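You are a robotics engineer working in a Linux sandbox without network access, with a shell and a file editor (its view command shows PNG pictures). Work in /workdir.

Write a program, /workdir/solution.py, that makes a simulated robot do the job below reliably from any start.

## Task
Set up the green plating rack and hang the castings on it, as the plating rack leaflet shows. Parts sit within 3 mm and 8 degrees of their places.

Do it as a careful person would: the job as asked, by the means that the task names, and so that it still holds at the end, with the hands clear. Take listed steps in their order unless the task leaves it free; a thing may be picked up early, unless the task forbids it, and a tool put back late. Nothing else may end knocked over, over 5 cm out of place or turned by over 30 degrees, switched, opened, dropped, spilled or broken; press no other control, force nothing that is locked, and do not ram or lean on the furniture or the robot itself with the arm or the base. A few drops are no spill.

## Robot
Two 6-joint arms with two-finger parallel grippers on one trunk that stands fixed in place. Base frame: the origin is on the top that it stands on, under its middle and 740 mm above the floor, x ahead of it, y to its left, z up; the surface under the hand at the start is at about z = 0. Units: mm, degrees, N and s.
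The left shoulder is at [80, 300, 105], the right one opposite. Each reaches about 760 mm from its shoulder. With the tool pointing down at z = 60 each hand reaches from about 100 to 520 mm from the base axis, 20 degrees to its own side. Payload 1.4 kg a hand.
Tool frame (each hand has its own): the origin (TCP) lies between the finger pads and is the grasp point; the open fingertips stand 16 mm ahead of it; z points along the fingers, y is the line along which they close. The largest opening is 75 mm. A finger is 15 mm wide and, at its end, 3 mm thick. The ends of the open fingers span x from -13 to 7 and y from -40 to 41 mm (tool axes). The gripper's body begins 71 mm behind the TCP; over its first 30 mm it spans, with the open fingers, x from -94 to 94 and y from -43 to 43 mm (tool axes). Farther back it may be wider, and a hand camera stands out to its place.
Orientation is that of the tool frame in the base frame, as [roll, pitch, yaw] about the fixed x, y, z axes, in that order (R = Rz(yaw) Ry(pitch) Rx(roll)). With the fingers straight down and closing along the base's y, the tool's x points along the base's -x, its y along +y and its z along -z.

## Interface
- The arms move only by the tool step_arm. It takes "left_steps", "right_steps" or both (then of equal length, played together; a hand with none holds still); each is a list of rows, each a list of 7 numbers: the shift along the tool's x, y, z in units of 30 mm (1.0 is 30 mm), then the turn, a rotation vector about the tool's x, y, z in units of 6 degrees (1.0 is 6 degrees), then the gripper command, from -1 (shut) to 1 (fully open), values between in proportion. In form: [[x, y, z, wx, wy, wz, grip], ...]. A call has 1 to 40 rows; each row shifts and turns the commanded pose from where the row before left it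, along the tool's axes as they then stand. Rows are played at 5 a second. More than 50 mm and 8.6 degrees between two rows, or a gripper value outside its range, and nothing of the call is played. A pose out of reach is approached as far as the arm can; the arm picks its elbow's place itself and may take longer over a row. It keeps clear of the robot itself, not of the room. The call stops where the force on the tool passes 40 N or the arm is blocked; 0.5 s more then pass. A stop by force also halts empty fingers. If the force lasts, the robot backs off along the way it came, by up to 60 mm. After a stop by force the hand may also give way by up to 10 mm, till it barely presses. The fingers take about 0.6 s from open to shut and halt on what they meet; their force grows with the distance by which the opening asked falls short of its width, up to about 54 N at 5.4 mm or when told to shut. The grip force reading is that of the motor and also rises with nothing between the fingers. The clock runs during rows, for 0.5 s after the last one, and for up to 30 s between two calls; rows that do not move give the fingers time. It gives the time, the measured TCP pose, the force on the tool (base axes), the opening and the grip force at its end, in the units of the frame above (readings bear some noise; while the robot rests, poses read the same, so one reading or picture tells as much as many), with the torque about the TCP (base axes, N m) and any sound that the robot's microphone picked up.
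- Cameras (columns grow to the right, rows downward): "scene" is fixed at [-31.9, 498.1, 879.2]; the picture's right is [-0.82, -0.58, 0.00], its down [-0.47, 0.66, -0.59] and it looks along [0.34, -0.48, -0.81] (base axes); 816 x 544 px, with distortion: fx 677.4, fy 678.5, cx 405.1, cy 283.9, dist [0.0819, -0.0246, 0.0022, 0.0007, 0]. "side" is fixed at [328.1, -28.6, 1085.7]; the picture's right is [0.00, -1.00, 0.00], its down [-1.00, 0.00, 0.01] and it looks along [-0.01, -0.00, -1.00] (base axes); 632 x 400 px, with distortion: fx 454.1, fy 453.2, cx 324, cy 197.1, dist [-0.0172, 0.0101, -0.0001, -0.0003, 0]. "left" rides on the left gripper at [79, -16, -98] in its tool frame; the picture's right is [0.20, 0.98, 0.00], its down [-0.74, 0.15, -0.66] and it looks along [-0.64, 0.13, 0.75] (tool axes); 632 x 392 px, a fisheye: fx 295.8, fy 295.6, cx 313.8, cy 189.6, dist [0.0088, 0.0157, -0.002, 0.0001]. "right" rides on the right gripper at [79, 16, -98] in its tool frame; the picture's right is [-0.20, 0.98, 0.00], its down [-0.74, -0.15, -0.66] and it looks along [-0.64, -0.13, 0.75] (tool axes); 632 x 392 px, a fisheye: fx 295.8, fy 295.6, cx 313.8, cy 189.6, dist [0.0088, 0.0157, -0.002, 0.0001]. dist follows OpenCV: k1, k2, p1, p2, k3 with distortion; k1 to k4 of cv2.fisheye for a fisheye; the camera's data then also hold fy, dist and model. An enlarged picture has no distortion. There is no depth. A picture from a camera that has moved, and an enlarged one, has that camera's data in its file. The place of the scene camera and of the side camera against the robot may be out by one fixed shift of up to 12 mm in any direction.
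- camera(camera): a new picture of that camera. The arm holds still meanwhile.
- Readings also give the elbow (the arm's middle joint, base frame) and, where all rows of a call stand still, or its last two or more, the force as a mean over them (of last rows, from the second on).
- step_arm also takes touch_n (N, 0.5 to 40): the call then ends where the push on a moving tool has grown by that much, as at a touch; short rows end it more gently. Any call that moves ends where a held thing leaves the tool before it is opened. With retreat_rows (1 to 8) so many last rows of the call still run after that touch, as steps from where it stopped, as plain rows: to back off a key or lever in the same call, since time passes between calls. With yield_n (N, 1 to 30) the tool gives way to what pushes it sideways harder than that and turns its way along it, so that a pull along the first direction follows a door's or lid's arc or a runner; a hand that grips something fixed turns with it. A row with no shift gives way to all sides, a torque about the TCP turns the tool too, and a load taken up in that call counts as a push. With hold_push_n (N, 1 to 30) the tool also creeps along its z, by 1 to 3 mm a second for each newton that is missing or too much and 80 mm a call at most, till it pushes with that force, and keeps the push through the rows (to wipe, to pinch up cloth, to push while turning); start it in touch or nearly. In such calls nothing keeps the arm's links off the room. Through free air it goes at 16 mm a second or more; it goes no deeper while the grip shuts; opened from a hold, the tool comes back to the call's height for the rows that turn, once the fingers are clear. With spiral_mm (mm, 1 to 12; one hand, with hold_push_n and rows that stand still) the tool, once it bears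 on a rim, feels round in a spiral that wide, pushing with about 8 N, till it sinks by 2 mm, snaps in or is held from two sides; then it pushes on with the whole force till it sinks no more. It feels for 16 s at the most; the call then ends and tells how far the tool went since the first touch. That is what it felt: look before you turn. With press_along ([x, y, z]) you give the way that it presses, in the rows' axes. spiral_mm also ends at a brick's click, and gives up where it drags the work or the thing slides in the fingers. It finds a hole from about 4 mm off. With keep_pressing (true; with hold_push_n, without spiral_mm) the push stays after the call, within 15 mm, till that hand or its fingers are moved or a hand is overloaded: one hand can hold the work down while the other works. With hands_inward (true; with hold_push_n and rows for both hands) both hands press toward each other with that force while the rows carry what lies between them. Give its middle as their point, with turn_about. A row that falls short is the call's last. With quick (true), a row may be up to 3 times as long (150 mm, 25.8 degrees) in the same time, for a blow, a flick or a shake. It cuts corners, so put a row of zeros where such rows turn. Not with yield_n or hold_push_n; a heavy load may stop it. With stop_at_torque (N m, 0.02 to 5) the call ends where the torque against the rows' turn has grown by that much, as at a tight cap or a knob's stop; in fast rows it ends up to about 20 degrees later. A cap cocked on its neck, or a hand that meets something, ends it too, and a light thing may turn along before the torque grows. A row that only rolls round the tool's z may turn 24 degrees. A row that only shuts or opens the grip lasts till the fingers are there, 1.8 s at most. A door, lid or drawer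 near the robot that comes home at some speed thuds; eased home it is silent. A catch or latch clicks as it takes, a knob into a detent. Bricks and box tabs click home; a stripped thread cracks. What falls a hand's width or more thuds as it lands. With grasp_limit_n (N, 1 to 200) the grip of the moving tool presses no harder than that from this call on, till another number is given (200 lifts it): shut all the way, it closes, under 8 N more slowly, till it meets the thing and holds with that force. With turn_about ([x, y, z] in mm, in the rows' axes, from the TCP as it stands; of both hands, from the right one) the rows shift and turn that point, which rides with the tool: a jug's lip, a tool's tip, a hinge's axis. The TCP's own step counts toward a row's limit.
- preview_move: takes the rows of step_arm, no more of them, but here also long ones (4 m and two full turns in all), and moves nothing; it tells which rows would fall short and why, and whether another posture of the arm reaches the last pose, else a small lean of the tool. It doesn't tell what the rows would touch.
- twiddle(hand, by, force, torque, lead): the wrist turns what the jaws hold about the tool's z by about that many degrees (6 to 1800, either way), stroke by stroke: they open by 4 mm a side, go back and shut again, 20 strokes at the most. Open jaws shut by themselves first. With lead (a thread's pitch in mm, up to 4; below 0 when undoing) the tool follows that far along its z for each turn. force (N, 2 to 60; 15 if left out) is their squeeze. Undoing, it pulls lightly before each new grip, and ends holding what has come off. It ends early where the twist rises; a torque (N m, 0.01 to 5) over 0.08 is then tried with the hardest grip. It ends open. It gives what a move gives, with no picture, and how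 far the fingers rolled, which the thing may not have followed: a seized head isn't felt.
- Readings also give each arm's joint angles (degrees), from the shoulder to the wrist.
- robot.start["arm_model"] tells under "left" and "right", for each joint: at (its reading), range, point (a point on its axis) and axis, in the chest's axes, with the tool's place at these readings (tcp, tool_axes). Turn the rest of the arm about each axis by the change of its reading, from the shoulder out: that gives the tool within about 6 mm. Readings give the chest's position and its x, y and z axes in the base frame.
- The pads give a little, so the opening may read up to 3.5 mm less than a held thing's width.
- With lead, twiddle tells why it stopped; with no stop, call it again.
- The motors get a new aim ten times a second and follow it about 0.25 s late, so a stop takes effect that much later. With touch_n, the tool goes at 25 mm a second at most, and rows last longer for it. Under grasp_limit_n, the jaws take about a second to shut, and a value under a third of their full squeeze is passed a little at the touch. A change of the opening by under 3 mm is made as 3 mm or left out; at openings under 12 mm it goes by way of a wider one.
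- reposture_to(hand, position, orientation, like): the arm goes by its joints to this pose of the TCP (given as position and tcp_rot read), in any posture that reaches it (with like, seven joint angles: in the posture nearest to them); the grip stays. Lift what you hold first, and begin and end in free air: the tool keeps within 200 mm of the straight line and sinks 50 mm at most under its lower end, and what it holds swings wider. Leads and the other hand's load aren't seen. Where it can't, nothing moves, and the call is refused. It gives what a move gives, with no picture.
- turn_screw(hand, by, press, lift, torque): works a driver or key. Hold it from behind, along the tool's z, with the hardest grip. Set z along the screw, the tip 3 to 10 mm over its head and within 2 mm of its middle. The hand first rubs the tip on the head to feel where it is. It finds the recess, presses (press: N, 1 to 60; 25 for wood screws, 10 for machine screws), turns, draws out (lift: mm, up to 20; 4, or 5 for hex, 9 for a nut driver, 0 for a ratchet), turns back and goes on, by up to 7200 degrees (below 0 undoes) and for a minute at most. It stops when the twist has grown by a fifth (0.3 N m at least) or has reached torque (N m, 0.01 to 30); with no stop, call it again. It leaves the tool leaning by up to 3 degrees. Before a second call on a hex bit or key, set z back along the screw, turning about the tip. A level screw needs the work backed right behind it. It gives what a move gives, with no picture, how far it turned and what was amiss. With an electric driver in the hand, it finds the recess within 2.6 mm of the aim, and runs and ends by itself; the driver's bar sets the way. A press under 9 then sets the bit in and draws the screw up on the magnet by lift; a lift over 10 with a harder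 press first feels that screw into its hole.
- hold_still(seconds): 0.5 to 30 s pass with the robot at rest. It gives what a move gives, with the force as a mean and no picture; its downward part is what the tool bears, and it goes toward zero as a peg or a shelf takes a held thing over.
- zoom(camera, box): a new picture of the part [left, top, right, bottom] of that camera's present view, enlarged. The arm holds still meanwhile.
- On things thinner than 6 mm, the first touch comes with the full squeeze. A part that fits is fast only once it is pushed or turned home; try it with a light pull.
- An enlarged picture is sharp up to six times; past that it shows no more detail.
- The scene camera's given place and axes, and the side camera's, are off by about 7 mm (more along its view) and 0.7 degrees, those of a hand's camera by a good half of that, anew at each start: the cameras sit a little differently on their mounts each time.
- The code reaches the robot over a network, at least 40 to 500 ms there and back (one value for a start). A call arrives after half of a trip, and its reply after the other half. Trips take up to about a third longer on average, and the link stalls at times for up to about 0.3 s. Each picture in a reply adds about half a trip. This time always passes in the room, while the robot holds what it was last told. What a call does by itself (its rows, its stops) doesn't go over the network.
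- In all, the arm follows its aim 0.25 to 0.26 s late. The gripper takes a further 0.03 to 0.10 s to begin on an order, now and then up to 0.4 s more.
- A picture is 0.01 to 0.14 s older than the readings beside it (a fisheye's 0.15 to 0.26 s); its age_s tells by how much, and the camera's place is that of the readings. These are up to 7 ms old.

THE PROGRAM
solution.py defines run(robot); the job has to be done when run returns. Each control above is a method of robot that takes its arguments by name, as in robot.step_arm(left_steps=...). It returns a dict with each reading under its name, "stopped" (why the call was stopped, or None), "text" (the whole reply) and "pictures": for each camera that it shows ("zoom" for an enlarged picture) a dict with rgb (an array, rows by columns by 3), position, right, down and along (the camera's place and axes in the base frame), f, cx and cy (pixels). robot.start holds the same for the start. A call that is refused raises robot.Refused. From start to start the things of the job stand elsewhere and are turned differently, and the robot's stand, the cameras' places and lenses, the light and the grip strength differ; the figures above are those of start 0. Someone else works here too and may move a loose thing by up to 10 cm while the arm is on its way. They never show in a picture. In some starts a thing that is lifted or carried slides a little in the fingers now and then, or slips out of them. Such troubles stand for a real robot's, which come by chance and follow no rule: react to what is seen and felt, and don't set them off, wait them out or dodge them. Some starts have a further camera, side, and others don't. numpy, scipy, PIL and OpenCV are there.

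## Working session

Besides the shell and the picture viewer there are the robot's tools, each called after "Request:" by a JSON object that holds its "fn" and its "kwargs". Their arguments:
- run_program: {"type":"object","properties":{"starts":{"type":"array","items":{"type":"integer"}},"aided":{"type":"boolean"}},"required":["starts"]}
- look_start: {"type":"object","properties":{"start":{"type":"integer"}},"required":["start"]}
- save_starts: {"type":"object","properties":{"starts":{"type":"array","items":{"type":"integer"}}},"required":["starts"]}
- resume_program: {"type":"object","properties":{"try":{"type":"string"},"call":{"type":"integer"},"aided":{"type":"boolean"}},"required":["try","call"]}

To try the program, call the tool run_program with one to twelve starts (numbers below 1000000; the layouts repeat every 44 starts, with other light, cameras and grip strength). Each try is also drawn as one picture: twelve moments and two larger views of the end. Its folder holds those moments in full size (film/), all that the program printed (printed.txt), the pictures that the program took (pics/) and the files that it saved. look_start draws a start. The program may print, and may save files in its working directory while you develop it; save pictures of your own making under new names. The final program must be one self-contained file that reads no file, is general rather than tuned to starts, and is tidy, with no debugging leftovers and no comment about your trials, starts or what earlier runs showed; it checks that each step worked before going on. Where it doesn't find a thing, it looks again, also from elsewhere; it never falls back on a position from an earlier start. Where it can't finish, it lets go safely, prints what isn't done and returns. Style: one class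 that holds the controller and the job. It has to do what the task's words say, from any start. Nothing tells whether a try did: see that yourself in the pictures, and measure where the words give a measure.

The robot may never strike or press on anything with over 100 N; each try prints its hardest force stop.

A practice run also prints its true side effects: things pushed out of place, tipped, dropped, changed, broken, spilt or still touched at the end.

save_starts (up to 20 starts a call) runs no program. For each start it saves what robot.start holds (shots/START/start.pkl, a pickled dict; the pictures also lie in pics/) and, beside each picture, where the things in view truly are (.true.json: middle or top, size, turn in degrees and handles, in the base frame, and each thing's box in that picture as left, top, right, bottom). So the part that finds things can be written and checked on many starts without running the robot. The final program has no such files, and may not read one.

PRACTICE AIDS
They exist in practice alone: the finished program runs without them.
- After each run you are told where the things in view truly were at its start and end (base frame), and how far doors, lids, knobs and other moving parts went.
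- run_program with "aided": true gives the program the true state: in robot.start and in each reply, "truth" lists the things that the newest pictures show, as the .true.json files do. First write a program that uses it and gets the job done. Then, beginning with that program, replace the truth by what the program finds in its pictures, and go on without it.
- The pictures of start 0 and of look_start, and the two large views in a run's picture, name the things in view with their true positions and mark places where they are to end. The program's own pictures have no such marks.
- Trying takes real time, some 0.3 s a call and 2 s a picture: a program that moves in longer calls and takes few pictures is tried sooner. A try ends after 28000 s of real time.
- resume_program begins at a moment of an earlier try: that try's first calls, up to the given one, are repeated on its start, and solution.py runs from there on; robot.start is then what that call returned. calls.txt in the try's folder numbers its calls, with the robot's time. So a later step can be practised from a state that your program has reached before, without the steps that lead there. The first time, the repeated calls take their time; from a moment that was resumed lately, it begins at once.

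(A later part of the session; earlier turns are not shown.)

```bash
cd /workdir && cat src/p5.py
```

```text
    # ------------------------------------------------------------ planning

    def way_in(self, kind, tool, on_rack):
        """The tool's poses, from far to near, by which it comes to `tool`."""
        if on_rack:
            high, camera = THREADING.get(kind), apply(tool, [88, 0, -108])
            far = np.clip(norm(abs(camera) - [80, 300, 105]) - 95, 21, 42)  # close to a shoulder it comes from above
            shifts = [(-far, 0, high + 68 - 1.5 * far), (-21, 0, high), (-2, 0, high)] if high else [(-8, 0, 33), (0, 0, 26)]
            shifts = np.array(shifts) @ self.rack.pose[:3, :3].T
        else:
            shifts = np.outer([45, 25, 9], unit(UP - tool[:3, 1] * tool[2, 1]))
        return [frame(*shift) @ tool for shift in shifts] + [tool]

    def best_reach(self, arm, kind, pose, grasp, on_rack, ignored=None):
        """The best tool pose for a grasp on a part at `pose`, with its cost; None if there is no room or reach."""
        others = self.robot_balls([])
        offsets = self.errors[arm.part][:6]
        tools = pose @ LIKENESSES[kind] @ grasp.pose
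        q = angles_for(arm.side, tools) - offsets
        costs = 5 * abs(np.arcsin(np.clip(tools[:, 2, 1], -1, 1))) + norm(q[:, 4:] / [70, 120], axis=1)
        costs += max(0, -arm.side * pose[1, 3] - 100) / 60
        costs[(leeway(q) < .5) | (tools[:, 2, 2] > .1)] = np.inf
        best, least = None, -1.5 - self.daring * (not on_rack)
        for tool, cost in sorted(zip(tools, costs), key=lambda pair: pair[1]):
            if cost >= (best.cost if best else np.inf):
                break
            poses = self.way_in(kind, tool, on_rack)[::-1] + [tool @ frame(z=-BACK_OFF)] * on_rack
            path = angles_for(arm.side, np.array(poses))
            path += self.solve(arm, tool) - path[0]
            spare, room, doubtful = leeway(path).min(), 2.5, False
            if spare < 1:
                continue
            cramped = arm.body_room - min(self.body_gap(arm, angles) for angles in path[[0, 2, -1] if on_rack else [0, -1]])
            cost += max(0, 9 - spare) / 3 + max(0, 65 - path[0, 2]) / 8 + max(0, cramped + 20) / 8 + max(0, cramped - 12) / 2
            if cramped > 25 or best and cost >= best.cost:
                continue
            for at, angles in zip(poses, path):
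                balls = self.body_balls(arm, angles, at, grasp.width + SPARE_OPENING[on_rack])
                room = self.gap(balls, others, [ignored], room)
                doubtful |= self.clutter_gap(balls, True) < 0
                if room < least and (on_rack or room < least - 5.5 or self.gap(balls * [1, 1, 1, .8], others, [ignored], 0.) < least):
                    break
            else:
                if on_rack and kind in RADIUS:  # it may sit deeper in the fingers than planned
                    deeper = frame(*self.rack.pose[:3, :3] @ [3, 0, 5]) @ tool
                    cost += 2 - 2 * gap_to(SHAPES['frame'], self.rack.pose, self.body_balls(arm, path[0], deeper, grasp.width + 4), 1.)
                cost += (2.5 - room) / 2 + 4 * doubtful + TIGHT * ((room < 0 or spare < 3 or cramped > 0) + 1. * (room < -1.5))
                if not best or cost < best.cost:
                    best = Bag(tool=tool, cost=cost)
        return best

    def best_turn(self, seat, yaw):
        """The best arm and grasp for turning a hook that stands in its socket by `yaw` off its heading."""
        options = []
        for arm, grasp in itertools.product(self.arms, TURNING_GRASPS):
            reaches = list(itertools.takewhile(bool, (
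                self.best_reach(arm, 'hook', self.rack.pose @ seat.pose @ frame(rz=angle), grasp, True, seat.thing)
                for angle in (yaw, yaw / 2, 0))))
            if len(reaches) == 3:
                options.append(Bag(arm=arm, grasp=grasp, cost=grasp.cost + max(reach.cost for reach in reaches)))
        return cheapest(options)

    def best_seating(self, arm, seat, grasp):
        """How a part held so goes into its seat.  A hook may go in askew if it can be turned afterwards."""
        for yaw in sorted(range(-120, 121, 10), key=abs) if seat.kind == 'hook' else [0]:
            reach = self.best_reach(arm, seat.kind, self.rack.pose @ seat.aim @ frame(rz=yaw), grasp, True, arm.held)
            if reach and (yaw == 0 or self.best_turn(seat, yaw)):
                reach.cost += abs(yaw) / 30 + 2 * (yaw != 0)
                return reach
        return None

    def best_release(self, arm, thing, pose, grasp):
        """How a part held so is set down at a pose on the table."""
        reach = self.best_reach(arm, thing.kind, released_at(thing.kind, pose, grasp), grasp, False, thing)
        return reach and Bag(**vars(reach), pose=pose)

    def free_places(self, thing):
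        """Poses on the bare table at which a part could be set down, or a casting fall over, nearest first."""
        points, others = SHAPES[thing.kind].balls[:, :3], np.vstack([MAST, FEET])
        points = np.vstack([points, RADIUS.get(thing.kind, 0) * CORNERS * [1.5, .5, 0]])
        rests = resting(thing.kind)
        rests = rests[:1] if thing.kind in RADIUS and abs(thing.pose[2, 0]) < .7 else rests[:2]
        spots = np.mgrid[170:490:45., -400:410:40.].reshape(2, -1).T
        for spot in sorted(spots, key=lambda spot: norm(spot - thing.pose[:2, 3])):
            for rest, yaw in itertools.product(rests, range(0, 360, 30)):
                pose = frame(*spot, rz=yaw) @ rest
                around = np.c_[apply(pose, points)[:, :2], np.full((len(points), 2), 20)]
                if self.open_table[map_cells(around)].all() and self.gap(around, others, [thing], 0.) >= 0:
                    yield pose

    def tries_with(self, arm, grasp, pose):
        return sum(.5 + (tried.arm is arm and tried.grasp is grasp) for tried in self.tries if norm(tried.at - pose[:3, 3]) < 15)

    def plan(self, seat):
        """Which part to take for a seat, with which arm and grasp, and where to set it down first if need be."""
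        kind = seat.kind
        finals = [(arm, grasp, reach.cost) for arm, grasp in itertools.product(self.arms, GRASPS[kind])
                  if (reach := self.best_seating(arm, seat, grasp))]

        def picks(thing, pose, choices):
            return [Bag(arm=arm, grasp=grasp, thing=thing, via=None,
                        cost=cost + grasp.cost + reach.cost + pose[0, 3] / 100 + 4 * self.tries_with(arm, grasp, pose))
                    for arm, grasp, cost in choices if (reach := self.best_reach(arm, kind, pose, grasp, False, thing))]

        options = [pick for thing in self.loose(kind) for pick in picks(thing, thing.pose, finals)]
        if not finals or any(pick.cost < TIGHT for pick in options):
            return cheapest(options)
        for thing in self.loose(kind):
            shifts = itertools.product(self.arms, SHIFTING_GRASPS[kind], [0])
            firsts = sorted(picks(thing, thing.pose, shifts), key=lambda pick: pick.cost)[:16]
            found = 0
            for pose in self.free_places(thing) if firsts else ():
                first, down = next(((pick, reach) for pick in firsts
                                    if (reach := self.best_release(pick.arm, thing, pose, righted(pick.grasp)))), (None, None))
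                if first:
                    second = cheapest(picks(thing, pose, finals))
                    onward = second.cost if second else 4 * TIGHT - min(150, norm((pose - thing.pose)[:3, 3])) / 20
                    options.append(Bag(**{**vars(first), 'via': pose, 'cost': (first.cost + down.cost) / 2 + onward}))
                    found += (onward < TIGHT) + bool(second) / 2
                if found > 15:
                    break
            if any(pick.cost < .7 * TIGHT for pick in options):
                break
        return cheapest(options)

    # ------------------------------------------------------------ taking and placing

    def sight_part(self, arm, thing, near, first):
        """Measures a part anew, around the point `near`, with a hand's camera; tells whether it is still there."""
        shape, is_bar, doubt = CLOSE_UPS[thing.kind], thing.kind == 'bar', 4. if first else 1.5
        points = apply(thing.pose, shape.balls[:, :3])
        view = self.look_at(arm.name, points[norm(points - near, axis=1) < 75], (5 + 4 * doubt) * (1 + is_bar), 3)
        hidden = self.masked_for(view, thing)
        turns = {'bar': [.4, .4, doubt / 2], 'hook': [1, 1, 2 * doubt]}.get(thing.kind, [.2] * 3)
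        around = [frame(*shift) @ thing.pose for shift in itertools.product((-2.5 * doubt, 0, 2.5 * doubt), repeat=3)]
        searches = [([thing.pose], [doubt, doubt, doubt / 2, *turns]), (around, [1.25 * doubt] * 3 + [1, 1, 2 * doubt])]
        if thing.kind in ('ring', 'medium hoop') and first:  # one that has rolled away may lean on something
            searches.append(([frame(*pose[:3, 3], rz=yaw) @ frame(ry=lean) for pose in around[1::6]
                              for yaw in range(0, 180, 20) for lean in (-15, 15)], [6, 6, 4, 8, 8, 8]))
        found = likeliest((best_fit(view, shape, *search, hidden) for search in searches), shape.colour)
        if not found or abs((found.pose - thing.pose)[:3, 3]).max() > doubt * (2 + 4 * found.score):
            return False
        if first and is_bar and not (bar_ends_show(view, found.pose, hidden) and prong_tips_show(view, found.pose, hidden) > -.7):
            return False
        if first and shape.colour == 'silver' and found.count < .27 * outline_length(view, shape, found.pose):
            return False
        in_hand = inv(self.tool_pose(arm)) @ found.pose
        if first:
            self.correct_arm(arm, apply(found.pose @ inv(thing.pose), near), near)
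        thing.pose = self.tool_pose(arm) @ in_hand
        return True

    @staticmethod
    def holds_well(arm):
        return -3.5 < arm.opening - arm.width < 2

    def sight_held(self, arm, view=None, margin=.12):
        """Measures how the part lies between the fingers, unless the rack hides it; it may have tipped there."""
        kind, tool = arm.held.kind, self.tool_pose(arm)
        if not self.holds_well(arm):
            raise Setback(f'the {arm.name} hand has lost the {kind}')
        points = apply(arm.hold, SHAPES[kind].balls[:, :3])
        at_rack, view = bool(view), view or self.look_at(arm.name, apply(tool, points[points[:, 0] > -45]), 10, 3)
        self.carry_along()
        hidden = self.masked_for(view, arm.held)
        if len(outline(view, CLOSE_UPS[kind], arm.held.pose, hidden)[0]) < 25 and at_rack:
            return Bag(pose=arm.held.pose, cov=spread([1.5] * 6))

        def tipped(tip, turns):
            guess = frame(z=12, ry=tip) @ frame(z=-12) @ arm.hold
            return fit(view, CLOSE_UPS[kind], tool @ guess, spread([2.5, .5, 2.5, *turns], inv(guess) @ frame(z=12)), hidden)

        askew = 3 if kind in RADIUS or arm.width > 15 else .5
        ways = [(0, [.15] * 3)] * (kind in RADIUS) + [(tip, [askew, 5, askew]) for tip in sorted(range(-75, 76, 15), key=abs)]
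        found = likeliest(itertools.starmap(tipped, ways), SHAPES[kind].colour, margin)
        if not found:
            raise Setback(f'the {kind} has shifted in the {arm.name} hand')
        arm.hold = inv(tool) @ found.pose
        self.carry_along()
        return found

    def watch(self, arm, thing, tool):
        """Stands the idle arm where its camera will see from the side a part that `arm` brings to the rack."""
        idle, goal, shape = self.other(arm), self.solve(arm, tool), SHAPES[thing.kind]
        if arm.held:
            thing.pose = tool @ arm.hold
        middle = thing.pose[:3, 3]
        busy_ray = unit(middle - (tool @ arm.mount)[:3, 3])
        others = self.room_for(arm, tool)

        def promise(q):
            camera = self.tool_pose(idle, q) @ idle.mount
            seen = apply(inv(camera), middle)
            framed = seen[2] > 0 and (abs(seen[:2] / seen[2] - [0, -.2]) < [.6, .25]).all()
            return framed * norm(np.cross(busy_ray, unit(middle - camera[:3, 3])))

        def merit(q):
            posed = self.tool_pose(idle, q)
            balls = self.body_balls(idle, q, posed, idle.opening)
            if balls[:, 2].min() < 95 or self.gap(balls, others, [thing], 20., True) < 20:
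                return -1.
            view = Bag(name=idle.name, rgb=np.zeros((200, 200)), f=500., centre=np.zeros(2), pose=posed @ idle.mount)
            view.centre = 100 - project(view, middle)
            view.hidden = self.robot_mask(view, [(idle, q, posed), (arm, goal, tool)])
            shown, whole = (len(outline(view, shape, thing.pose, hidden)[0])
                            for hidden in (self.masked_for(view, thing), 0 * view.hidden))
            return promise(q) * shown / max(1, whole)

        best, best_merit = idle.q, merit(idle.q) if promise(idle.q) else 0.
        if best_merit < .18:
            around = np.random.default_rng(0).uniform([-35, -3, -25, -35, -35, -100], [35, 45, 25, 3, 35, 100], (3000, 6))
            postures = (q for q in PARKED + [self.idle_swing(idle, self.rack.pose) + 12 * idle.side, 0, 0, 0, 0, 0] + around
                        if promise(q) > .5)
            merits = ((q, value) for q in postures if (value := merit(q)) >= 0)
            best = max([(best, best_merit + .05), *itertools.islice(merits, 20)], key=lambda pair: pair[1])[0]
        self.carry_along()
        if best is not idle.q:
            self.travel(idle, best)

    def sight_at_rack(self, arm, thing, free=False):
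        """Measures a part against the rack: across its line of sight with this hand, and along it with the other."""
        shape = CLOSE_UPS[thing.kind]
        self.carry_along()
        try:
            side_view = self.sight_rack(self.other(arm), thing.pose[:3, 3])
            side_pose = inv(self.rack.pose) @ side_view.pose
        except Setback:
            side_view = None
        view = self.sight_rack(arm)
        expected = thing.pose
        if arm.held:
            found = self.sight_held(arm, view, .12 * (thing.kind not in RADIUS))
        else:
            ways = [[1.5] * 3 + [.15] * 3] * (thing.kind in RADIUS) + [[far] * 3 + SEAT_PLAY[thing.kind] for far in (1.5, 5)]
            found = likeliest((fit(view, shape, thing.pose, spread(way), self.masked_for(view, thing)) for way in ways),
                              shape.colour)
        if not found:
            return False
        if thing.kind in RADIUS and not free:  # it may have tipped on its prong, so its size tells little
            ray = unit((found.pose - view.pose)[:3, 3])
            found.pose = frame(*ray * (ray @ (expected - found.pose)[:3, 3])) @ found.pose
        if side_view:
            side_view.pose = self.rack.pose @ side_pose
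            side_view.hidden = self.robot_mask(side_view)
            found = self.refit(side_view, shape, thing, found, view)
        thing.on_rack = inv(self.rack.pose) @ found.pose
        if arm.held:
            arm.hold = inv(self.tool_pose(arm)) @ found.pose
< truncated lines 249-410 >
... 9, 3), [.8, 3, 2.5, .8, 2, .4], frame(y=-end * 60), free=False)
                and self.bring(arm, tilted(2, 8, 3), pace=3., free=False)
                and self.bring(arm, tilted(1.5, 0, 0), pace=3., look=True, free=False)
                and abs(self.held_miss(arm, place)[2:4]) @ [1, 2] < 9)

    def hang_casting(self, arm, place):
        """Threads the casting over the prong's lip and lowers it on to the prong."""
        high = THREADING[arm.held.kind]
        if not (self.bring(arm, frame(-21, 0, high) @ place, [4, 1.8, 1.8, 4, 3, 3])
                and self.bring(arm, frame(-2, 0, high) @ place, [2, 2, 3, 4, 2.5, 2], look=True)):
            return False
        self.bring(arm, frame(-.3, .5, 5) @ place, [.6, 1.2, 2, 4, 2.5, 2], look=True, pace=3., free=False)
        if self.held_miss(arm, place)[0] > -5:
            self.bring(arm, frame(-.3, .5, 1.3) @ place, [1, 1.5, 1.3, 4, 2.5, 2], pace=3., free=False)
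        return (abs(self.held_miss(arm, place)[:3]) < [5, 4, 4]).all()

    def dip_hook(self, arm, place):
        """Puts the end of the hook's stem into the socket; if it lands on the rim, it is rubbed round there."""
        tip, dipped = frame(z=-24), frame(z=9) @ place
        if not self.bring(arm, frame(z=20.5) @ place, [.5, .5, 2, 1, 1, 3], tip, look=True):
            return False
        self.bring(arm, dipped, pace=3., free=False)
        for angle in range(0, 720, 90):
            if self.held_miss(arm, dipped)[2] < 3.5:
                return self.bring(arm, dipped, [1.5, 1.5, 3, 1.5, 1.5, 3], tip, pace=3., free=False)
            self.bring(arm, frame(*apply(frame(rz=angle + angle // 360 * 45), [2 + angle // 360, 0, 0])) @ dipped, pace=3., free=False)
        return False

    def plant_hook(self, arm, place):
        """Lowers the hook's stem into the socket, aiming anew whenever it stays on the rim."""
        return (self.bring(arm, frame(z=26) @ place, [1, 1, 3, 1, 1, 3], frame(z=-24), look=True)
                and any(self.dip_hook(arm, place) for _ in range(3))
                and self.bring(arm, frame(z=-1) @ place, pace=3., look=True, free=False)
                and (abs(self.held_miss(arm, place)) < [3, 3, 6, 7, 7, 15]).all())

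    def seat_part(self, arm, seat):
        """Carries the held part to its seat, puts it in and lets go."""
        thing = arm.held
        put = {'bar': self.lay_bar, 'hook': self.plant_hook}.get(seat.kind, self.hang_casting)
        for _ in range(5):
            reach = self.best_seating(arm, seat, Bag(pose=inv(arm.hold), width=arm.width))
            if not reach:
                break
            place = inv(self.rack.pose) @ reach.tool @ arm.hold
            way = self.way_in(seat.kind, reach.tool, True)
            self.make_way(arm, reach.tool)
            self.travel(arm, self.solve(arm, way[0]))
            self.watch(arm, thing, way[-2])
            hold = arm.hold
            if not self.attempt(self.sight_held, arm, self.sight_rack(arm)) or abs(twist(inv(hold) @ arm.hold)).max() > 7:
                arm.hold = hold  # the leaflet behind the rack can mislead, so look again over the table
                self.park(arm)
                self.sight_held(arm)
                continue
            target = self.rack.pose @ place @ inv(arm.hold)
            if abs(twist(inv(reach.tool) @ target)).max() > 7:
                continue
            arm.way_out = self.way_in(seat.kind, target, True)[-2::-1]
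            if put(arm, place):
                thing.seat, seat.thing, thing.on_rack = seat, thing, place
                self.let_go(arm)
                return
            self.back_out(arm)
        raise Setback(f'the {seat.kind} does not go into its seat')

    def seat_miss(self, seat):
        """How far, in mm and in degrees, a seat's part was last seen from its place."""
        off = inv(seat.pose) @ seat.thing.on_rack
        angle = np.degrees(np.arccos(min(1, abs(off[0, 0])))) if seat.kind in RADIUS else norm(twist(off)[3:])
        return norm(off[:3, 3]), angle

    def inspect(self, arm, seat):
        """Checks that a part has stayed in its seat: with the hands' cameras, or else with the fixed ones."""
        if not self.sight_at_rack(arm, seat.thing):
            self.review()
        elif seat.kind in RADIUS:
            seat.thing.on_rack = seat.pose

    def remeasure(self, thing, views):
        """The pose of a part on the rack that suits all these views best.  A casting may be anywhere on its prong."""
        shape, masks = SHAPES[thing.kind], [self.masked_for(view, thing) for view in views]
        guesses, results = [thing.on_rack], []
        if thing.kind in RADIUS:
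            guesses = [thing.seat.pose @ frame(x, .6, rz=yaw) for x in np.linspace(-6, 6, 9) for yaw in (0, -14, 14)]
        for guess in guesses:
            known = Bag(pose=self.rack.pose @ guess, cov=spread([1, .6, .3, *SEAT_PLAY[thing.kind]]))
            hits = count = 0
            for view, hidden in zip(views, masks):
                found = fit(view, shape, known.pose, known.cov, hidden, (5, 4, 3, 3), known.pose)
                known = found if found.count > 25 and found.score > GOOD_SCORE[shape.colour] else known
                hits, count = hits + found.score * found.count, count + found.count
            results.append(Bag(pose=known.pose, score=hits / (count + 10), count=count))
        for view, hidden in zip(views, masks):
            if shape.colour == 'silver' and view.name in self.backdrops:  # the label's letters also fit a silver outline
                new = changes(view, self.backdrops[view.name])
                for found in results:
                    found.score += (filled(view, shape, found.pose, hidden, new) - .37) / len(views)
        return max(zip(results, guesses), key=lambda pair: pair[0].score - abs(twist(inv(thing.seat.pose) @ pair[1])).sum() / 200)[0]

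    def review_seat(self, seat, views):
        """Measures a seat's part.  Gives it if it may be gone though thought there, or be there though thought lost."""
        thing = seat.thing or Bag(kind=seat.kind, pose=self.rack.pose @ seat.pose, seat=seat, on_rack=seat.pose, lead=1.)
        found = self.remeasure(thing, views)
        before, thing.lead = thing.lead, found.score - (.55 if SHAPES[seat.kind].colour == 'silver' else .3)
        if thing.lead > min(0, seat.attempts / 20 - .2):
            thing.on_rack = inv(self.rack.pose) @ found.pose
        if thing.lead > .35:
            self.note_seated(thing)
        doubtful = thing.lead < min(0, before - .1) and found.count > 40 if seat.thing else thing.lead > -.2
        return doubtful and thing

    def look_closer(self, thing):
        """Lets a hand's camera decide whether a part is in its seat."""
        seat, measured = thing.seat, thing.on_rack
        thing.pose, lead, thing.lead = self.rack.pose @ measured, thing.lead, 1.
        choice = self.best_hold(thing)
        self.make_way(choice.arm, choice.tool)
        self.travel(choice.arm, self.solve(choice.arm, self.way_in(seat.kind, choice.tool, True)[0]),
                    choice.grasp.width + SPARE_OPENING[False])
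        self.sight_rack(choice.arm)
        self.note_seated(thing)
        if not self.sight_at_rack(choice.arm, thing):
            print(f'a {seat.kind} is not in its seat')
            self.forget(thing)
        elif seat.kind in RADIUS and self.seat_miss(seat)[1] < 8:
            thing.on_rack = measured
        thing.lead = lead

    def review(self):
        """Measures all that is on the rack with the fixed cameras, which see best how far along its prong a casting is."""
        self.uncover(self.rack.pose)
        views = [view for name in self.fixed if (view := self.gauged_view(name))]
        doubtful = [self.review_seat(seat, views) for seat in self.seats if seat.thing or seat.attempts and self.missing(seat.kind)]
        for thing in filter(None, doubtful):
            unlikely = thing.lead < -.2
            if not self.attempt(self.look_closer, thing) and unlikely:
                self.forget(thing)
        if not self.seated('large hoop'):
            self.backdrops = {view.name: view for view in views}
        self.carry_along()

    def turn_hook(self, seat):
        """Takes a hook that stands in its socket by the collar, and turns its curl to the back."""
        yaw = heading(seat.thing.on_rack)
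        turn = self.best_turn(seat, yaw)
        if not turn:
            raise Setback('no room to turn the hook')
        arm = turn.arm
        self.pick(arm, seat.thing, turn.grasp)
        tool = self.tool_pose(arm)
        axis = frame(*(tool @ arm.hold)[:3, 3])
        yaw = heading(inv(self.rack.pose) @ tool @ arm.hold)
        self.glide(arm, [axis @ frame(rz=-angle) @ inv(axis) @ tool for angle in np.linspace(0, yaw, 8)[1:]], 10., free=False)
        self.bring(arm, frame(z=-.5) @ seat.pose, [2, 2, 1.5, 3, 3, 1.2], free=False)
        self.let_go(arm)
        self.inspect(arm, seat)

    def best_hold(self, thing):
        """The best arm, grasp and tool pose for a part that is on the rack."""
        ways = TURNING_GRASPS if thing.kind == 'hook' else GRASPS[thing.kind]
        choice = cheapest([Bag(arm=arm, grasp=grasp, tool=reach.tool, cost=grasp.cost + reach.cost)
                           for arm, grasp in itertools.product(self.arms, ways)
                           if (reach := self.best_reach(arm, thing.kind, thing.pose, grasp, True, thing))])
        if not choice:
            raise Setback(f'no room to get at the {thing.kind} on the rack')
        return choice

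    def take_hold(self, seat):
        """Closes the handier hand on a part that is on the rack, and gives that arm."""
        choice = self.best_hold(seat.thing)
        self.pick(choice.arm, seat.thing, choice.grasp)
        return choice.arm

    def shift_casting(self, seat):
        """Moves a casting along its prong, and turns it square."""
        arm = self.take_hold(seat)
        self.bring(arm, frame(z=4) @ seat.thing.on_rack, pace=3., free=False)
        self.bring(arm, frame(0, .5, 4) @ seat.aim, [.5, 1.2, 2, 4, 1.5, 1.5], pace=3.)
        self.bring(arm, frame(0, .5, 1.3) @ seat.aim, [1, 1.5, 1.3, 4, 2.5, 2], pace=3., free=False)
        self.let_go(arm)
        self.inspect(arm, seat)

    def take_out(self, seat):
        """Takes a part that does not sit well off the rack again."""
        self.lift(self.take_hold(seat))

    # ------------------------------------------------------------ the job

    def is_done(self, seat, limits=(2.2, 5.5)):
        return bool(seat.thing) and (np.array(self.seat_miss(seat)) < limits).all()

    def bears_castings(self, seat):
        return any(other.thing and other.base is seat for other in self.seats)

    def needs_work(self, seat):
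        blocked = seat.base and not seat.base.thing or self.bears_castings(seat)
        return not self.is_done(seat) and not blocked and seat.attempts < ATTEMPTS

    def fetch(self, seat):
        """Takes up a part for a seat, or moves one to where it can be taken up the right way."""
        if self.in_doubt and seat.attempts > 1 and self.missing(seat.kind):  # what was lost may have come to rest in the seat
            self.review()
            if seat.thing:
                return
        self.daring = 0.
        plan = not self.in_doubt and self.plan(seat)
        if not plan:
            self.survey()
            while not (plan := self.plan(seat)) and self.daring < 6:
                self.daring += 2
        if not plan:
            seat.attempts += 3
            self.review()
            raise Setback(f'no {seat.kind} can be taken')
        self.tries.append(Bag(kind=seat.kind, arm=plan.arm, grasp=plan.grasp, at=plan.thing.pose[:3, 3]))
        self.pick(plan.arm, plan.thing, plan.grasp)
        if plan.arm.held:
            self.lift(plan.arm)
            if plan.via is not None:
                self.set_down(plan.arm, [plan.via])

    def work_on(self, seat):
        if any(arm.held for arm in self.arms):
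            raise Setback('a hand is not free')
        if seat.thing:
            {'bar': self.take_out, 'hook': self.turn_hook}.get(seat.kind, self.shift_casting)(seat)
        else:
            self.fetch(seat)
        for arm in self.arms:
            if arm.held:
                self.seat_part(arm, seat)
                self.inspect(arm, seat)

    def free_hand(self, arm):
        """Brings a hand clear and empty."""
        if arm.held and arm.held.seat:
            self.let_go(arm)
        if arm.held and not self.holds_well(arm):
            self.forget(arm.held)
            arm.held = None
            self.set_grip(arm, arm.width + SPARE_OPENING[True])
        self.back_out(arm)
        if arm.held:
            self.set_down(arm, self.free_places(arm.held))

    def unload(self, arm):
        """Lets go of a part that cannot be carried to a free place, as low as there is room to go."""
        others, tool = self.robot_balls([self.other(arm)]), self.tool_pose(arm)
        path = (self.solve(arm, frame(z=-down) @ tool) for down in range(5, 400, 5))
        path = list(itertools.takewhile(lambda q: leeway(q) > 0 and self.gaps_at(arm, q, others, False).min() > 0, path))
        if path:
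            self.drive(arm, path, 10., free=False)
        self.let_go(arm)

    def attempt(self, step, *arguments, tries=1):
        """Runs a step, again after a setback if there are tries left, and tells whether it came through."""
        for _ in range(tries):
            try:
                step(*arguments)
                return True
            except (Setback, self.robot.Refused, *FAILED_MEASURES) as setback:
                print(setback)
        return False

    def complete(self, seats):
        """Works on these seats, and checks them, till none needs any more."""
        while any(self.needs_work(seat) for seat in seats):
            for seat in seats:
                while self.needs_work(seat):
                    seat.attempts += 1
                    if not self.attempt(self.work_on, seat):
                        self.recover()
                        if seat.thing:
                            break
            self.attempt(self.review, tries=2)

    def recover(self):
        self.in_doubt = True
        for arm in self.arms:
            if not self.attempt(self.free_hand, arm, tries=4) and arm.held:
                self.attempt(self.unload, arm)

    def run(self):
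        for arm in self.arms:
            self.attempt(self.raise_arm, arm)
        if self.attempt(self.get_ready, tries=3):
            for step in range(len(PARTS)):
                self.complete([seat for seat in self.seats if seat.kind in PARTS[:step + 1]])
            self.uncover(self.rack.pose)
        for seat in self.seats:
            if not self.is_done(seat, (3, 8)):
                print(f'not done: a {seat.kind} is', 'not quite in its place' if seat.thing else 'missing from the rack')


def run(robot):
    PlatingRackJob(robot).run()
```

```bash
cd /workdir && sed -n 247,412p src/p5.py
```

```text
        if arm.held:
            arm.hold = inv(self.tool_pose(arm)) @ found.pose
        self.carry_along()
        return True

    def refit(self, view, shape, thing, found, first_view):
        """Improves a fit, chiefly along the line of sight of the view that it came from."""
        camera = apply(inv(found.pose), first_view.pose[:3, 3])
        spot = np.array([0, 60 * np.sign(camera[1]) * (thing.kind == 'bar'), 0])
        ray = unit(spot - camera)
        turns = [.15] * 3 if thing.kind in RADIUS else [.4 * play for play in SEAT_PLAY[thing.kind]]
        cov = found.cov + spread([.35] * 3 + turns, frame(*spot))
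        cov[:3, :3] += 3 ** 2 * np.outer(ray, ray)
        better = fit(view, shape, found.pose, cov, self.masked_for(view, thing), (7, 5, 4, 3, 3))
        return better if better.score > GOOD_SCORE[shape.colour] else found

    def pick(self, arm, thing, grasp):
        """Closes a hand on a part, looking at it twice on the way, unless it lies too differently for this grasp."""
        on_rack = thing.seat is not None
        reach = self.best_reach(arm, thing.kind, thing.pose, grasp, on_rack, thing)
        if not reach:
            raise Setback(f'no room to take the {thing.kind}')
        self.make_way(arm, reach.tool)
        self.get_in_step(arm, afresh=True)
        grip = inv(thing.pose) @ reach.tool

        def way():
            if on_rack and thing.kind == 'bar':
                return [thing.pose @ grip @ frame(z=-back) for back in (36, 15, 0)]
            return self.way_in(thing.kind, thing.pose @ grip, on_rack)

        self.travel(arm, self.solve(arm, way()[0]), grasp.width + SPARE_OPENING[on_rack])
        arm.way_out = [self.tool_pose(arm)]
        for first, part in ((True, slice(1, -1)), (False, slice(-1, None))):
            if on_rack:
                self.sight_rack(arm)
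            elif not self.sight_part(arm, thing, reach.tool[:3, 3], first):
                self.empty_places.append(thing.pose[:3, 3])
                self.forget(thing)
                raise Setback(f'the {thing.kind} is not where it was')
            elif norm(twist(inv(reach.tool) @ thing.pose @ grip)[3:]) > 18:
                self.back_out(arm)
                return
            self.glide(arm, way()[part], 7.)
        target = thing.pose @ grip
        if norm((self.tool_pose(arm) - target)[:3, 3]) > 6:
            self.in_doubt = True
            raise Setback(f'something is in the way to the {thing.kind}')
        self.settle(arm, target, target @ frame(z=12), [1.2, 1.8, 1.2, 2.5, 3, 2.5])
        hold = inv(self.tool_pose(arm)) @ thing.pose
        arm.held, arm.width = thing, grasp.width
        arm.hold = arm.first_hold = grasp.righting @ frame(*(hold - inv(grip))[:3] @ grip[:, 3] * [1, 0, 1]) @ inv(grip)
        self.set_grip(arm, 0)
        if not self.holds_well(arm):
            raise Setback(f'the fingers missed the {thing.kind}')

    def lift(self, arm):
        """Brings the part that a hand has just closed on clear of the table, or out of its seat."""
        tool, seat = self.tool_pose(arm), arm.held.seat
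        if seat:
            arm.held.seat = seat.thing = None
            arm.way_out = self.way_in(seat.kind, tool, True)[-2::-1]
            self.back_out(arm)
        else:
            heights = [height for height in (20, 45) if leeway(self.solve(arm, frame(z=height) @ tool)) > 0]
            self.glide(arm, [frame(z=max(heights, default=10)) @ tool], 10., free=False)
            arm.way_out = []
        if arm.held.kind not in RADIUS or not self.holds_well(arm):
            self.sight_held(arm)

    def let_go(self, arm):
        self.carry_along()
        thing, arm.held = arm.held, None
        thing.on_rack = inv(self.rack.pose) @ thing.pose
        self.set_grip(arm, arm.width + SPARE_OPENING[bool(thing.seat)])
        arm.way_out = [self.tool_pose(arm) @ frame(z=-BACK_OFF)]
        if thing.seat and thing.kind in RADIUS:  # it rolls to the middle of its prong, and the fingers follow it there
            aside = np.clip((inv(self.rack.pose) @ thing.pose - thing.seat.pose)[1, 3], -4, 4)
            follow = frame(*self.rack.pose[:3, :3] @ [-1.5, .6 - aside, 0]) @ self.tool_pose(arm)
            arm.way_out = [follow @ frame(z=-back) for back in (1.5, BACK_OFF)]
        self.back_out(arm)

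    def back_out(self, arm):
        """Leaves the way it came.  A held part is first raised on the spot, so that it catches on nothing."""
        poses, arm.way_out = [pose for pose in arm.way_out if leeway(self.solve(arm, pose)) > 0], []
        if poses and arm.held:
            tool = self.tool_pose(arm)
            raised = frame(z=max(0, (poses.pop(0) - tool)[2, 3])) @ tool
            self.glide(arm, [raised], 5., free=False)
            self.settle(arm, raised, frame(*raised[:3, 3]), [4, 3, 2.5, 5, 5, 5], False)
        if poses:
            self.glide(arm, poses, 10., free=False)

    def touch_down(self, arm, target):
        """Lowers the tool through `target` until it stays behind its command; gives how high above it that is."""
        for height in (2, -3, -8, -13):
            self.glide(arm, [frame(z=height) @ target], 3., free=False)
            reached = self.tool_pose(arm)[2, 3] - target[2, 3]
            if reached > height + 3:
                break
        return reached

    def set_down(self, arm, places):
        """Sets the held part on the table, at the handiest of these places; one that has tipped is swung down."""
        thing, places = arm.held, list(places)
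        for hold in [arm.hold, arm.first_hold] + [inv(grasp.pose) for grasp in GRASPS[thing.kind] if thing.kind in RADIUS]:
            grasp = Bag(pose=inv(hold), width=arm.width)
            reaches = (self.best_release(arm, thing, pose, grasp) for pose in places)
            if reach := cheapest(itertools.islice(filter(None, reaches), 15)):
                break
        else:
            raise Setback(f'no room to set the {thing.kind} down')
        target, tip = reach.tool, twist(arm.hold @ inv(hold)) * (thing.kind not in RADIUS)
        lowest = min(SHAPES[thing.kind].balls[:, :3], key=lambda point: apply(target @ arm.hold, point)[2])
        ends = [apply(target @ frame(*share * tip) @ hold, lowest) for share in np.linspace(1, 0, 6)]
        swing = [frame(*ends[-1] - end) @ target for end in ends if ends[-1][2] - end[2] > 10] + [frame(z=10) @ target]
        self.make_way(arm, target)
        self.travel(arm, self.solve(arm, frame(z=25 / len(swing)) @ swing[0]))
        arm.way_out = [frame(z=35) @ target]
        self.glide(arm, swing, free=False)
        self.settle(arm, swing[-1], frame(*(swing[-1] @ hold)[:3, 3]), [5, 5, 8, 1.5, 1.5, 5], False)
        if self.touch_down(arm, target) > 12:
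            self.open_table[map_cells(apply(target @ hold, SHAPES[thing.kind].balls[:, :3]))] = False
            raise Setback(f'something is in the way of the {thing.kind}')
        self.drive(arm, [arm.q + self.errors[arm.part][12:18] * arm.play], 3., free=False)  # eases the pressure
        self.in_doubt |= hold is not arm.hold
        arm.hold = hold
        self.let_go(arm)
        thing.pose = frame(*(thing.pose - target @ hold)[:2, 3]) @ reach.pose
        self.set_aside.append((thing.kind, thing.pose))

    def bring(self, arm, place, tolerance=None, about=np.eye(4), look=False, pace=6., free=True):
        """Brings the held part to a pose in the rack's frame, with a fresh look if asked; tells whether it got there."""
        self.glide(arm, [self.rack.pose @ place @ inv(arm.hold)], pace, free)
        if norm(self.held_miss(arm, place, inv(arm.hold))[:3]) > 7:
            return False
        hold = arm.hold
        if look:
            self.sight_at_rack(arm, arm.held, free)
        if not tolerance:
            return True
        if norm(twist(inv(hold) @ arm.hold)[3:]) > 12:  # too much to make up for so near to the rack
            arm.hold = hold
            return False
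        point = self.rack.pose @ frame(*(place @ about)[:3, 3])
        self.settle(arm, self.rack.pose @ place @ inv(arm.hold), point, tolerance, free)
        return (abs(self.held_miss(arm, place, about)) < np.add(tolerance, 1.3)).all()

    def held_miss(self, arm, place, about=np.eye(4)):
        """How far the held part's point `about` is from where it would be at `place`, in the rack's axes."""
        point = self.rack.pose @ frame(*(place @ about)[:3, 3])
        return twist(inv(point) @ self.tool_pose(arm) @ arm.hold @ inv(self.rack.pose @ place) @ point)

    def lay_bar(self, arm, place):
        """Dips the bar's near end into its pocket, slides it to the pocket's end wall, and lowers the far end."""
        end = np.sign(inv(arm.hold)[1, 3])
        corner = frame(0, end * 115.5, -9)

        def tilted(along, up, tilt):
            return place @ corner @ frame(0, end * along, up, rx=-end * tilt) @ inv(corner)

        return (self.bring(arm, tilted(-5.5, 23, 3), look=True)
                and self.bring(arm, tilted(-5.5, 18.5, 3), [.6, 2, 1.8, .8, 2, .5], corner)
                and self.bring(arm, tilted(-5, 9, 3), [.8, 3, 2.5, .8, 2, .4], frame(y=-end * 60), free=False)
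                and self.bring(arm, tilted(2, 8, 3), pace=3., free=False)
                and self.bring(arm, tilted(1.5, 0, 0), pace=3., look=True, free=False)
```

```bash
cd /workdir && cat src/dbg.txt && cat t2.py && cat sm.sh lg.sh w.sh fk.sh
```

```text
# ---- development logging
import pickle,time,sys,traceback,os
np.set_printoptions(suppress=True,linewidth=200,precision=2)
LOG=open('log.txt','w');T0=time.time();D=Bag(near=0,tc=0,tm={},rack=None,n=0,calls=0,t=0,fits=[],obs=[],mv=[])
_print=print
def L(*a): _print(f'[{D.calls} {D.t:.0f}s/{time.time()-T0:.0f}]',*a,file=LOG,flush=True)
def print(*a): L('PRINT',*a,'CRASH '+traceback.format_exc() if isinstance(a[0],FAILED_MEASURES) else '')
class Spy:
    def __init__(s,r): s.r=r;s.start=r.start;s.Refused=r.Refused
    def __getattr__(s,n):
        def f(**k):
            t0=time.time();r=getattr(s.r,n)(**k);D.tm[n]=D.tm.get(n,0)+np.array([1,time.time()-t0]);D.calls+=1;D.t=r.get('t',D.t)
            for t in r.get('truth') or []:
                if 'frame' in t['name'] and D.rack and t!=D.rack: L('!! RACK MOVED',t['centre'],t['yaw'],t['tilt'])
            if r.get('truth'): D.tc=D.calls;D.truth=r['truth'];D.rack=next((t for t in D.truth if 'frame' in t['name']),D.rack)
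            if n!='zoom':
                D.last=r;ex=[l for l in r['text'].split('\n') if not l.startswith(('left_','right_','t:','chest','left joints','right joints','every row','stops so far'))]
                if ex: L('  text',n,ex)
            return r
        return f
_fit,_best=fit,best_fit
def rec(view,shape,r,hidden,guess,cov):
    who=next(n for i in range(2,9) if (n:=sys._getframe(i).f_code.co_name) not in('<genexpr>','tipped','likeliest','fit','best_fit'));k=next((k for k,s in [*SHAPES.items(),('cbar',CLOSE_UPS['bar'])] if s is shape),shape.colour);n=len(D.fits)
    L(f'  fit#{n} {who} {k} v{view.id}{view.name} sc {r.score:.2f} n{r.count}',twist(inv(guess)@r.pose) if cov is not None else np.r_[r.pose[:3,3],heading(r.pose)].round(1))
    D.fits.append(dict(v=view.id,kind=k,who=who,pose=r.pose,guess=guess,cov=cov,cam=view.pose.copy(),score=r.score,count=r.count,hidden=cv2.imencode('.png',hidden)[1]))
def fit(view,shape,guess,cov,hidden,*a,**k):
    r=_fit(view,shape,guess,cov,hidden,*a,**k)
    if 'start' not in k and sys._getframe(1).f_code.co_name!='remeasure': rec(view,shape,r,hidden,guess,cov)
    return r
def best_fit(view,shape,guesses,sig,hidden):
    r=_best(view,shape,guesses,sig,hidden);rec(view,shape,r,hidden,guesses,None);return r
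def truly(seat):
    if not D.rack or seat.kind=='hook': return ''
    S=frame(*D.rack['centre'][:2],rz=D.rack['yaw']+90)@seat.pose@frame(-11*(seat.kind=='bar'))
    c=[np.r_[apply(inv(S),t['centre']),(t['yaw']-D.rack['yaw']+90)%180-90,t.get('tilt',0)] for t in D.truth if t['name'].endswith(seat.kind)]
    return 'TRUE '+str(min(c,key=lambda e:norm(e[:3])).round(1)) if c else ''
class Dbg(PlatingRackJob):
    def take_view(s,*a):
        v=super().take_view(*a);v.id=D.n;D.n+=1
        D.obs.append(dict(name=v.name,jpg=cv2.imencode('.jpg',v.rgb,[1,90,cv2.IMWRITE_JPEG_SAMPLING_FACTOR,cv2.IMWRITE_JPEG_SAMPLING_FACTOR_444])[1],f=v.f,centre=v.centre,pose=v.pose,hidden=cv2.imencode('.png',v.hidden)[1],call=D.calls));return v
    def sight_rack(s,arm,*a):
        v=super().sight_rack(arm,*a);D.mv.append(('rack',arm.name,arm.q,arm.aim,arm.play,inv(s.rack.pose)@v.pose,arm.mount));L('  rack',s.errors[-3:],'trim',twist(arm.trim));return v
    def drive(s,arm,path,pace=30.,free=True):
        q0,a0=arm.q,arm.aim;super().drive(arm,path,pace,free);D.mv.append(('drive',arm.name,q0,a0,np.array(path),arm.aim,arm.q,pace,free))
    def settle(s,arm,target,about,tol,*a,**k):
        e=lambda:twist(inv(about)@s.tool_pose(arm)@inv(target)@about);e0=e();c=D.calls;super().settle(arm,target,about,tol,*a,**k);L('  settle',D.calls-c,e0.round(1),'->',e().round(1),'F',D.last[arm.name+'_force'])
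    def plan(s,seat):
        p=super().plan(seat)
        if p: L('  ->',p.arm.name,p.thing.pose[:3,3].round(),'grasp',twist(p.grasp.pose).round(),'via',p.via is not None and (p.via[:3,3].round(),round(heading(p.via))),round(p.cost,1))
        return p
    def inspect(s,arm,seat):
        super().inspect(arm,seat);seat.kind in RADIUS or not seat.thing or L('  MISS',seat.kind,(inv(seat.pose)@seat.thing.on_rack)[:3,3].round(1),np.round(s.seat_miss(seat),1),'yaw %.0f'%((heading(seat.thing.on_rack)+90)%180-90),truly(seat))
    def set_grip(s,arm,o): super().set_grip(arm,o);L('  grip',o,arm.opening,truly(D.seat) if o and s.busy and D.near else '')
    def bring(s,arm,p,*a,**k):
        r=super().bring(arm,p,*a,**k);D.near=1;D.lm=(s.held_miss(arm,p).round(1),truly(D.seat))
        if not r: L('  BLOCKED',*D.lm,'F',D.last[arm.name+'_force'])
        return r
    def touch_down(s,arm,t):
        r=super().touch_down(arm,t);L('  TOUCH %.1f'%r,twist(inv(t)@s.tool_pose(arm)).round(1),'F',D.last[arm.name+'_force']);return r
    def let_go(s,arm):
        if D.near: L('  before',*D.lm)
        super().let_go(arm)
    def remeasure(s,t,views):
        r=super().remeasure(t,views);t.sc=r.score
        for v in views: D.fits.append(dict(v=v.id,kind=t.kind,who='review',pose=r.pose,guess=t.pose,cov=None,cam=v.pose.copy(),score=r.score,count=r.count,hidden=cv2.imencode('.png',s.masked_for(v,t))[1]))
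        return r
    def review(s):
        super().review()
        if D.tc<D.calls-2: s.set_grip(s.arms[0],s.arms[0].grip)
        for t in s.seats:
            if t.thing and (t.kind==D.seat.kind or not s.is_done(t)): L('  REVIEW',t.kind,(inv(t.pose)@t.thing.on_rack)[:3,3].round(1),'%.0f'%s.seat_miss(t)[1],'yaw %.0f s%.2f'%((heading(t.thing.on_rack)+90)%180-90,t.thing.sc),truly(t))
    def sight_at_rack(s,arm,t,*a):
        r=super().sight_at_rack(arm,t,*a)
        if arm.held: L('  seen',r,(inv(D.seat.pose)@inv(s.rack.pose)@t.pose)[:3,3].round(1),truly(D.seat))
        return r
    def sight_part(s,arm,t,*a):
        r=super().sight_part(arm,t,*a);c=[x['centre']+[x['yaw'],x.get('tilt',0)] for x in getattr(D,'truth',[]) if x['name'].endswith(t.kind)]
        if c: L('  is',min(c,key=lambda x:norm(x[:3]-t.pose[:3,3])))
        return r
    def correct_arm(s,arm,a,b):
        t=s.tool_pose(arm);super().correct_arm(arm,a,b);L('  CORRECT',arm.name,b.round(),(b-a).round(1),(apply(s.tool_pose(arm)@inv(t),a)-a).round(1))
    def work_on(s,seat):
        D.seat=seat;D.near=0;super().work_on(seat)
    def recover(s):
        D.bad=getattr(D,'bad',0)+1
        if D.bad>MAXBAD or sum(len(a.bumps) for a in s.arms)>4: raise KeyError('enough')
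        super().recover()
    def dump(s):
        st={k:v for k,v in vars(s).items() if k not in('robot','lenses')}
        for v in s.overviews: v.cache={}
        for k in range(0,len(D.obs),200): pickle.dump(D.obs[k:k+200],open(f'obs{k:04d}.pkl','wb'))
        pickle.dump(dict(fits=D.fits,mv=D.mv,st=st,truth=getattr(D,'truth',None)),open('dbg.pkl','wb'))
def traced(name):
    f=getattr(Dbg,name)
    def g(s,*a,**k):
        L(name,*[getattr(x,'name',None) or getattr(x,'kind','') for x in a if isinstance(x,Bag)])
        try: return f(s,*a,**k)
        except Setback as e: L('!!',name,e);raise
    setattr(Dbg,name,g)
for n in('find_rack','calibrate_arm','survey','travel','pick','seat_part','set_down','recover','plan','inspect','turn_hook','take_out','shift_casting','review','look_closer'):
    if hasattr(Dbg,n): traced(n)
def run(robot):
    if NOSIDE: robot.start['pictures'].pop('side',None)
    j=Dbg(Spy(robot))
    try: main(j)
    except Exception: L(traceback.format_exc());_print(traceback.format_exc()[-90:])
    finally: L('TIME',D.tm);j.dump();sys.stdout.write(' '.join(f'{s.kind[0]}{"%.1f/%.0f"%j.seat_miss(s) if s.thing else "-"}' for s in j.seats))
NOSIDE=False;MAXBAD=4;ATTEMPTS=10
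def main(j):
    for a in j.arms: j.raise_arm(a)
    j.get_ready()
    ph=j.plant_hook;rng=np.random.default_rng(int(j.rack.pose[0,3]));hm=j.held_miss
    def f(arm,place):
        b=apply(frame(rz=rng.uniform(0,360)),[2.,0,0]);L('PRINT bias',b);r=ph(arm,frame(*b)@place);L('PRINT planted',r);return r
    j.plant_hook=f;br=j.bring
    def g(arm,p,*a,**k):
        r=br(arm,p,*a,**k);L('  brought',r,(inv(D.seat.pose)@p)[:3,3].round(1),hm(arm,p).round(1));return r
    j.bring=g
    try: j.complete(j.seats[-2:])
    finally: del j.plant_hook,j.bring
#!/bin/bash
./lg.sh $1 | grep -E "TOUCH|PRINT|text|BLOCKED|take_out|look_closer|shift_cast|turn_hook|Error|via \(|MOVED" | grep -v '!! [a-z]' | sed -E 's/ F \[.*//; s/^\[[0-9]+\] REVIEW (.)[a-z ]*/\1/; s/PRINT //; s/ hoop//; s/grasp.*via/via/; s/ degrees//; s/the arm would meet//; s/ yaw / y/; s/ TRUE (.*) [-0-9.]+\]/ T\1]/; s/array//' | grep -v "arm stopped" | cut -c1-${2:-110} | awk '{printf "%s; ",$0}' | cut -c1-${3:-2500}; echo
#!/bin/bash
# compact log of a run
grep -vE "head pan, tilt: [^a-z]*\]$|text [a-z_]+ \['stops so far[^']*'\]$" /workdir/runs/$(printf %03d ${1%.*})_start$([[ $1 == *.* ]] && echo ${1#*.} || echo '*')/log.txt | sed -E "s/'stops so far[^']*', //; s/; the commanded pose is now the measured one//; s/ \(the readings are from after the stop\)//; s/hand out of reach, approached as far as the arm can//; s/\[ +/[/g; s/ +\]/]/g; s/ +/ /g; s/([ \[-])0\./\1./g; s/([0-9])\. /\1 /g; s/-?\. /0 /g; s/ [0-9]+s\/[0-9]+\]/]/; s/ v[0-9]+(left|right)//; s/sight_//; s/ sc / /; s/text step_arm/text/"
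#!/bin/bash
# w.sh RUN from to [width]
./lg.sh $1 | awk -F'[][]' -v a=$2 -v b=$3 '$2>=a && $2<=b' | grep -v "\] rack \[" | cut -c1-${4:-130}
#!/bin/bash
export OMP_NUM_THREADS=1; echo $@ | tr ' ' '\n' | xargs -P2 -n1 python3 fake.py > /tmp/f1 2>&1; grep -c " ok " /tmp/f1; sed -E 's/via [a-z]( x[0-9])?(, )?//g' /tmp/f1 | grep -vE "ok [0-9]+s (T h( x2)?)?(, )?$" | cut -c1-200
```

```bash
cd /workdir && grep -n "Bag" src/p0.py | head -3; cat > t3.py <<'E'
NOSIDE=False;MAXBAD=14;ATTEMPTS=10
def main(j):
    rs=j.review_seat;done=set()
    def f(seat,views):
        r=rs(seat,views);i=[s is seat for s in j.seats].index(True)
        if seat.thing and i in (1,4,9,12,15) and i not in done:
            done.add(i);L('PRINT forced',seat.kind);return seat.thing
        return r
    j.review_seat=f
    try: j.run()
    finally: del j.review_seat
E
./mk.sh && time ./fk.sh 0 5 11 13; ./mk.sh t3.py; python3 chk.py
```

```text
8:from types import SimpleNamespace as Bag
2409 solution.py
4
5 [367, 85, -2] ok 74s T b, 
2417 solution.py
undefined set() unused set()
{'setback'} unused {'_'}
real	2m28.844s
user	4m51.063s
sys	0m0.279s
```

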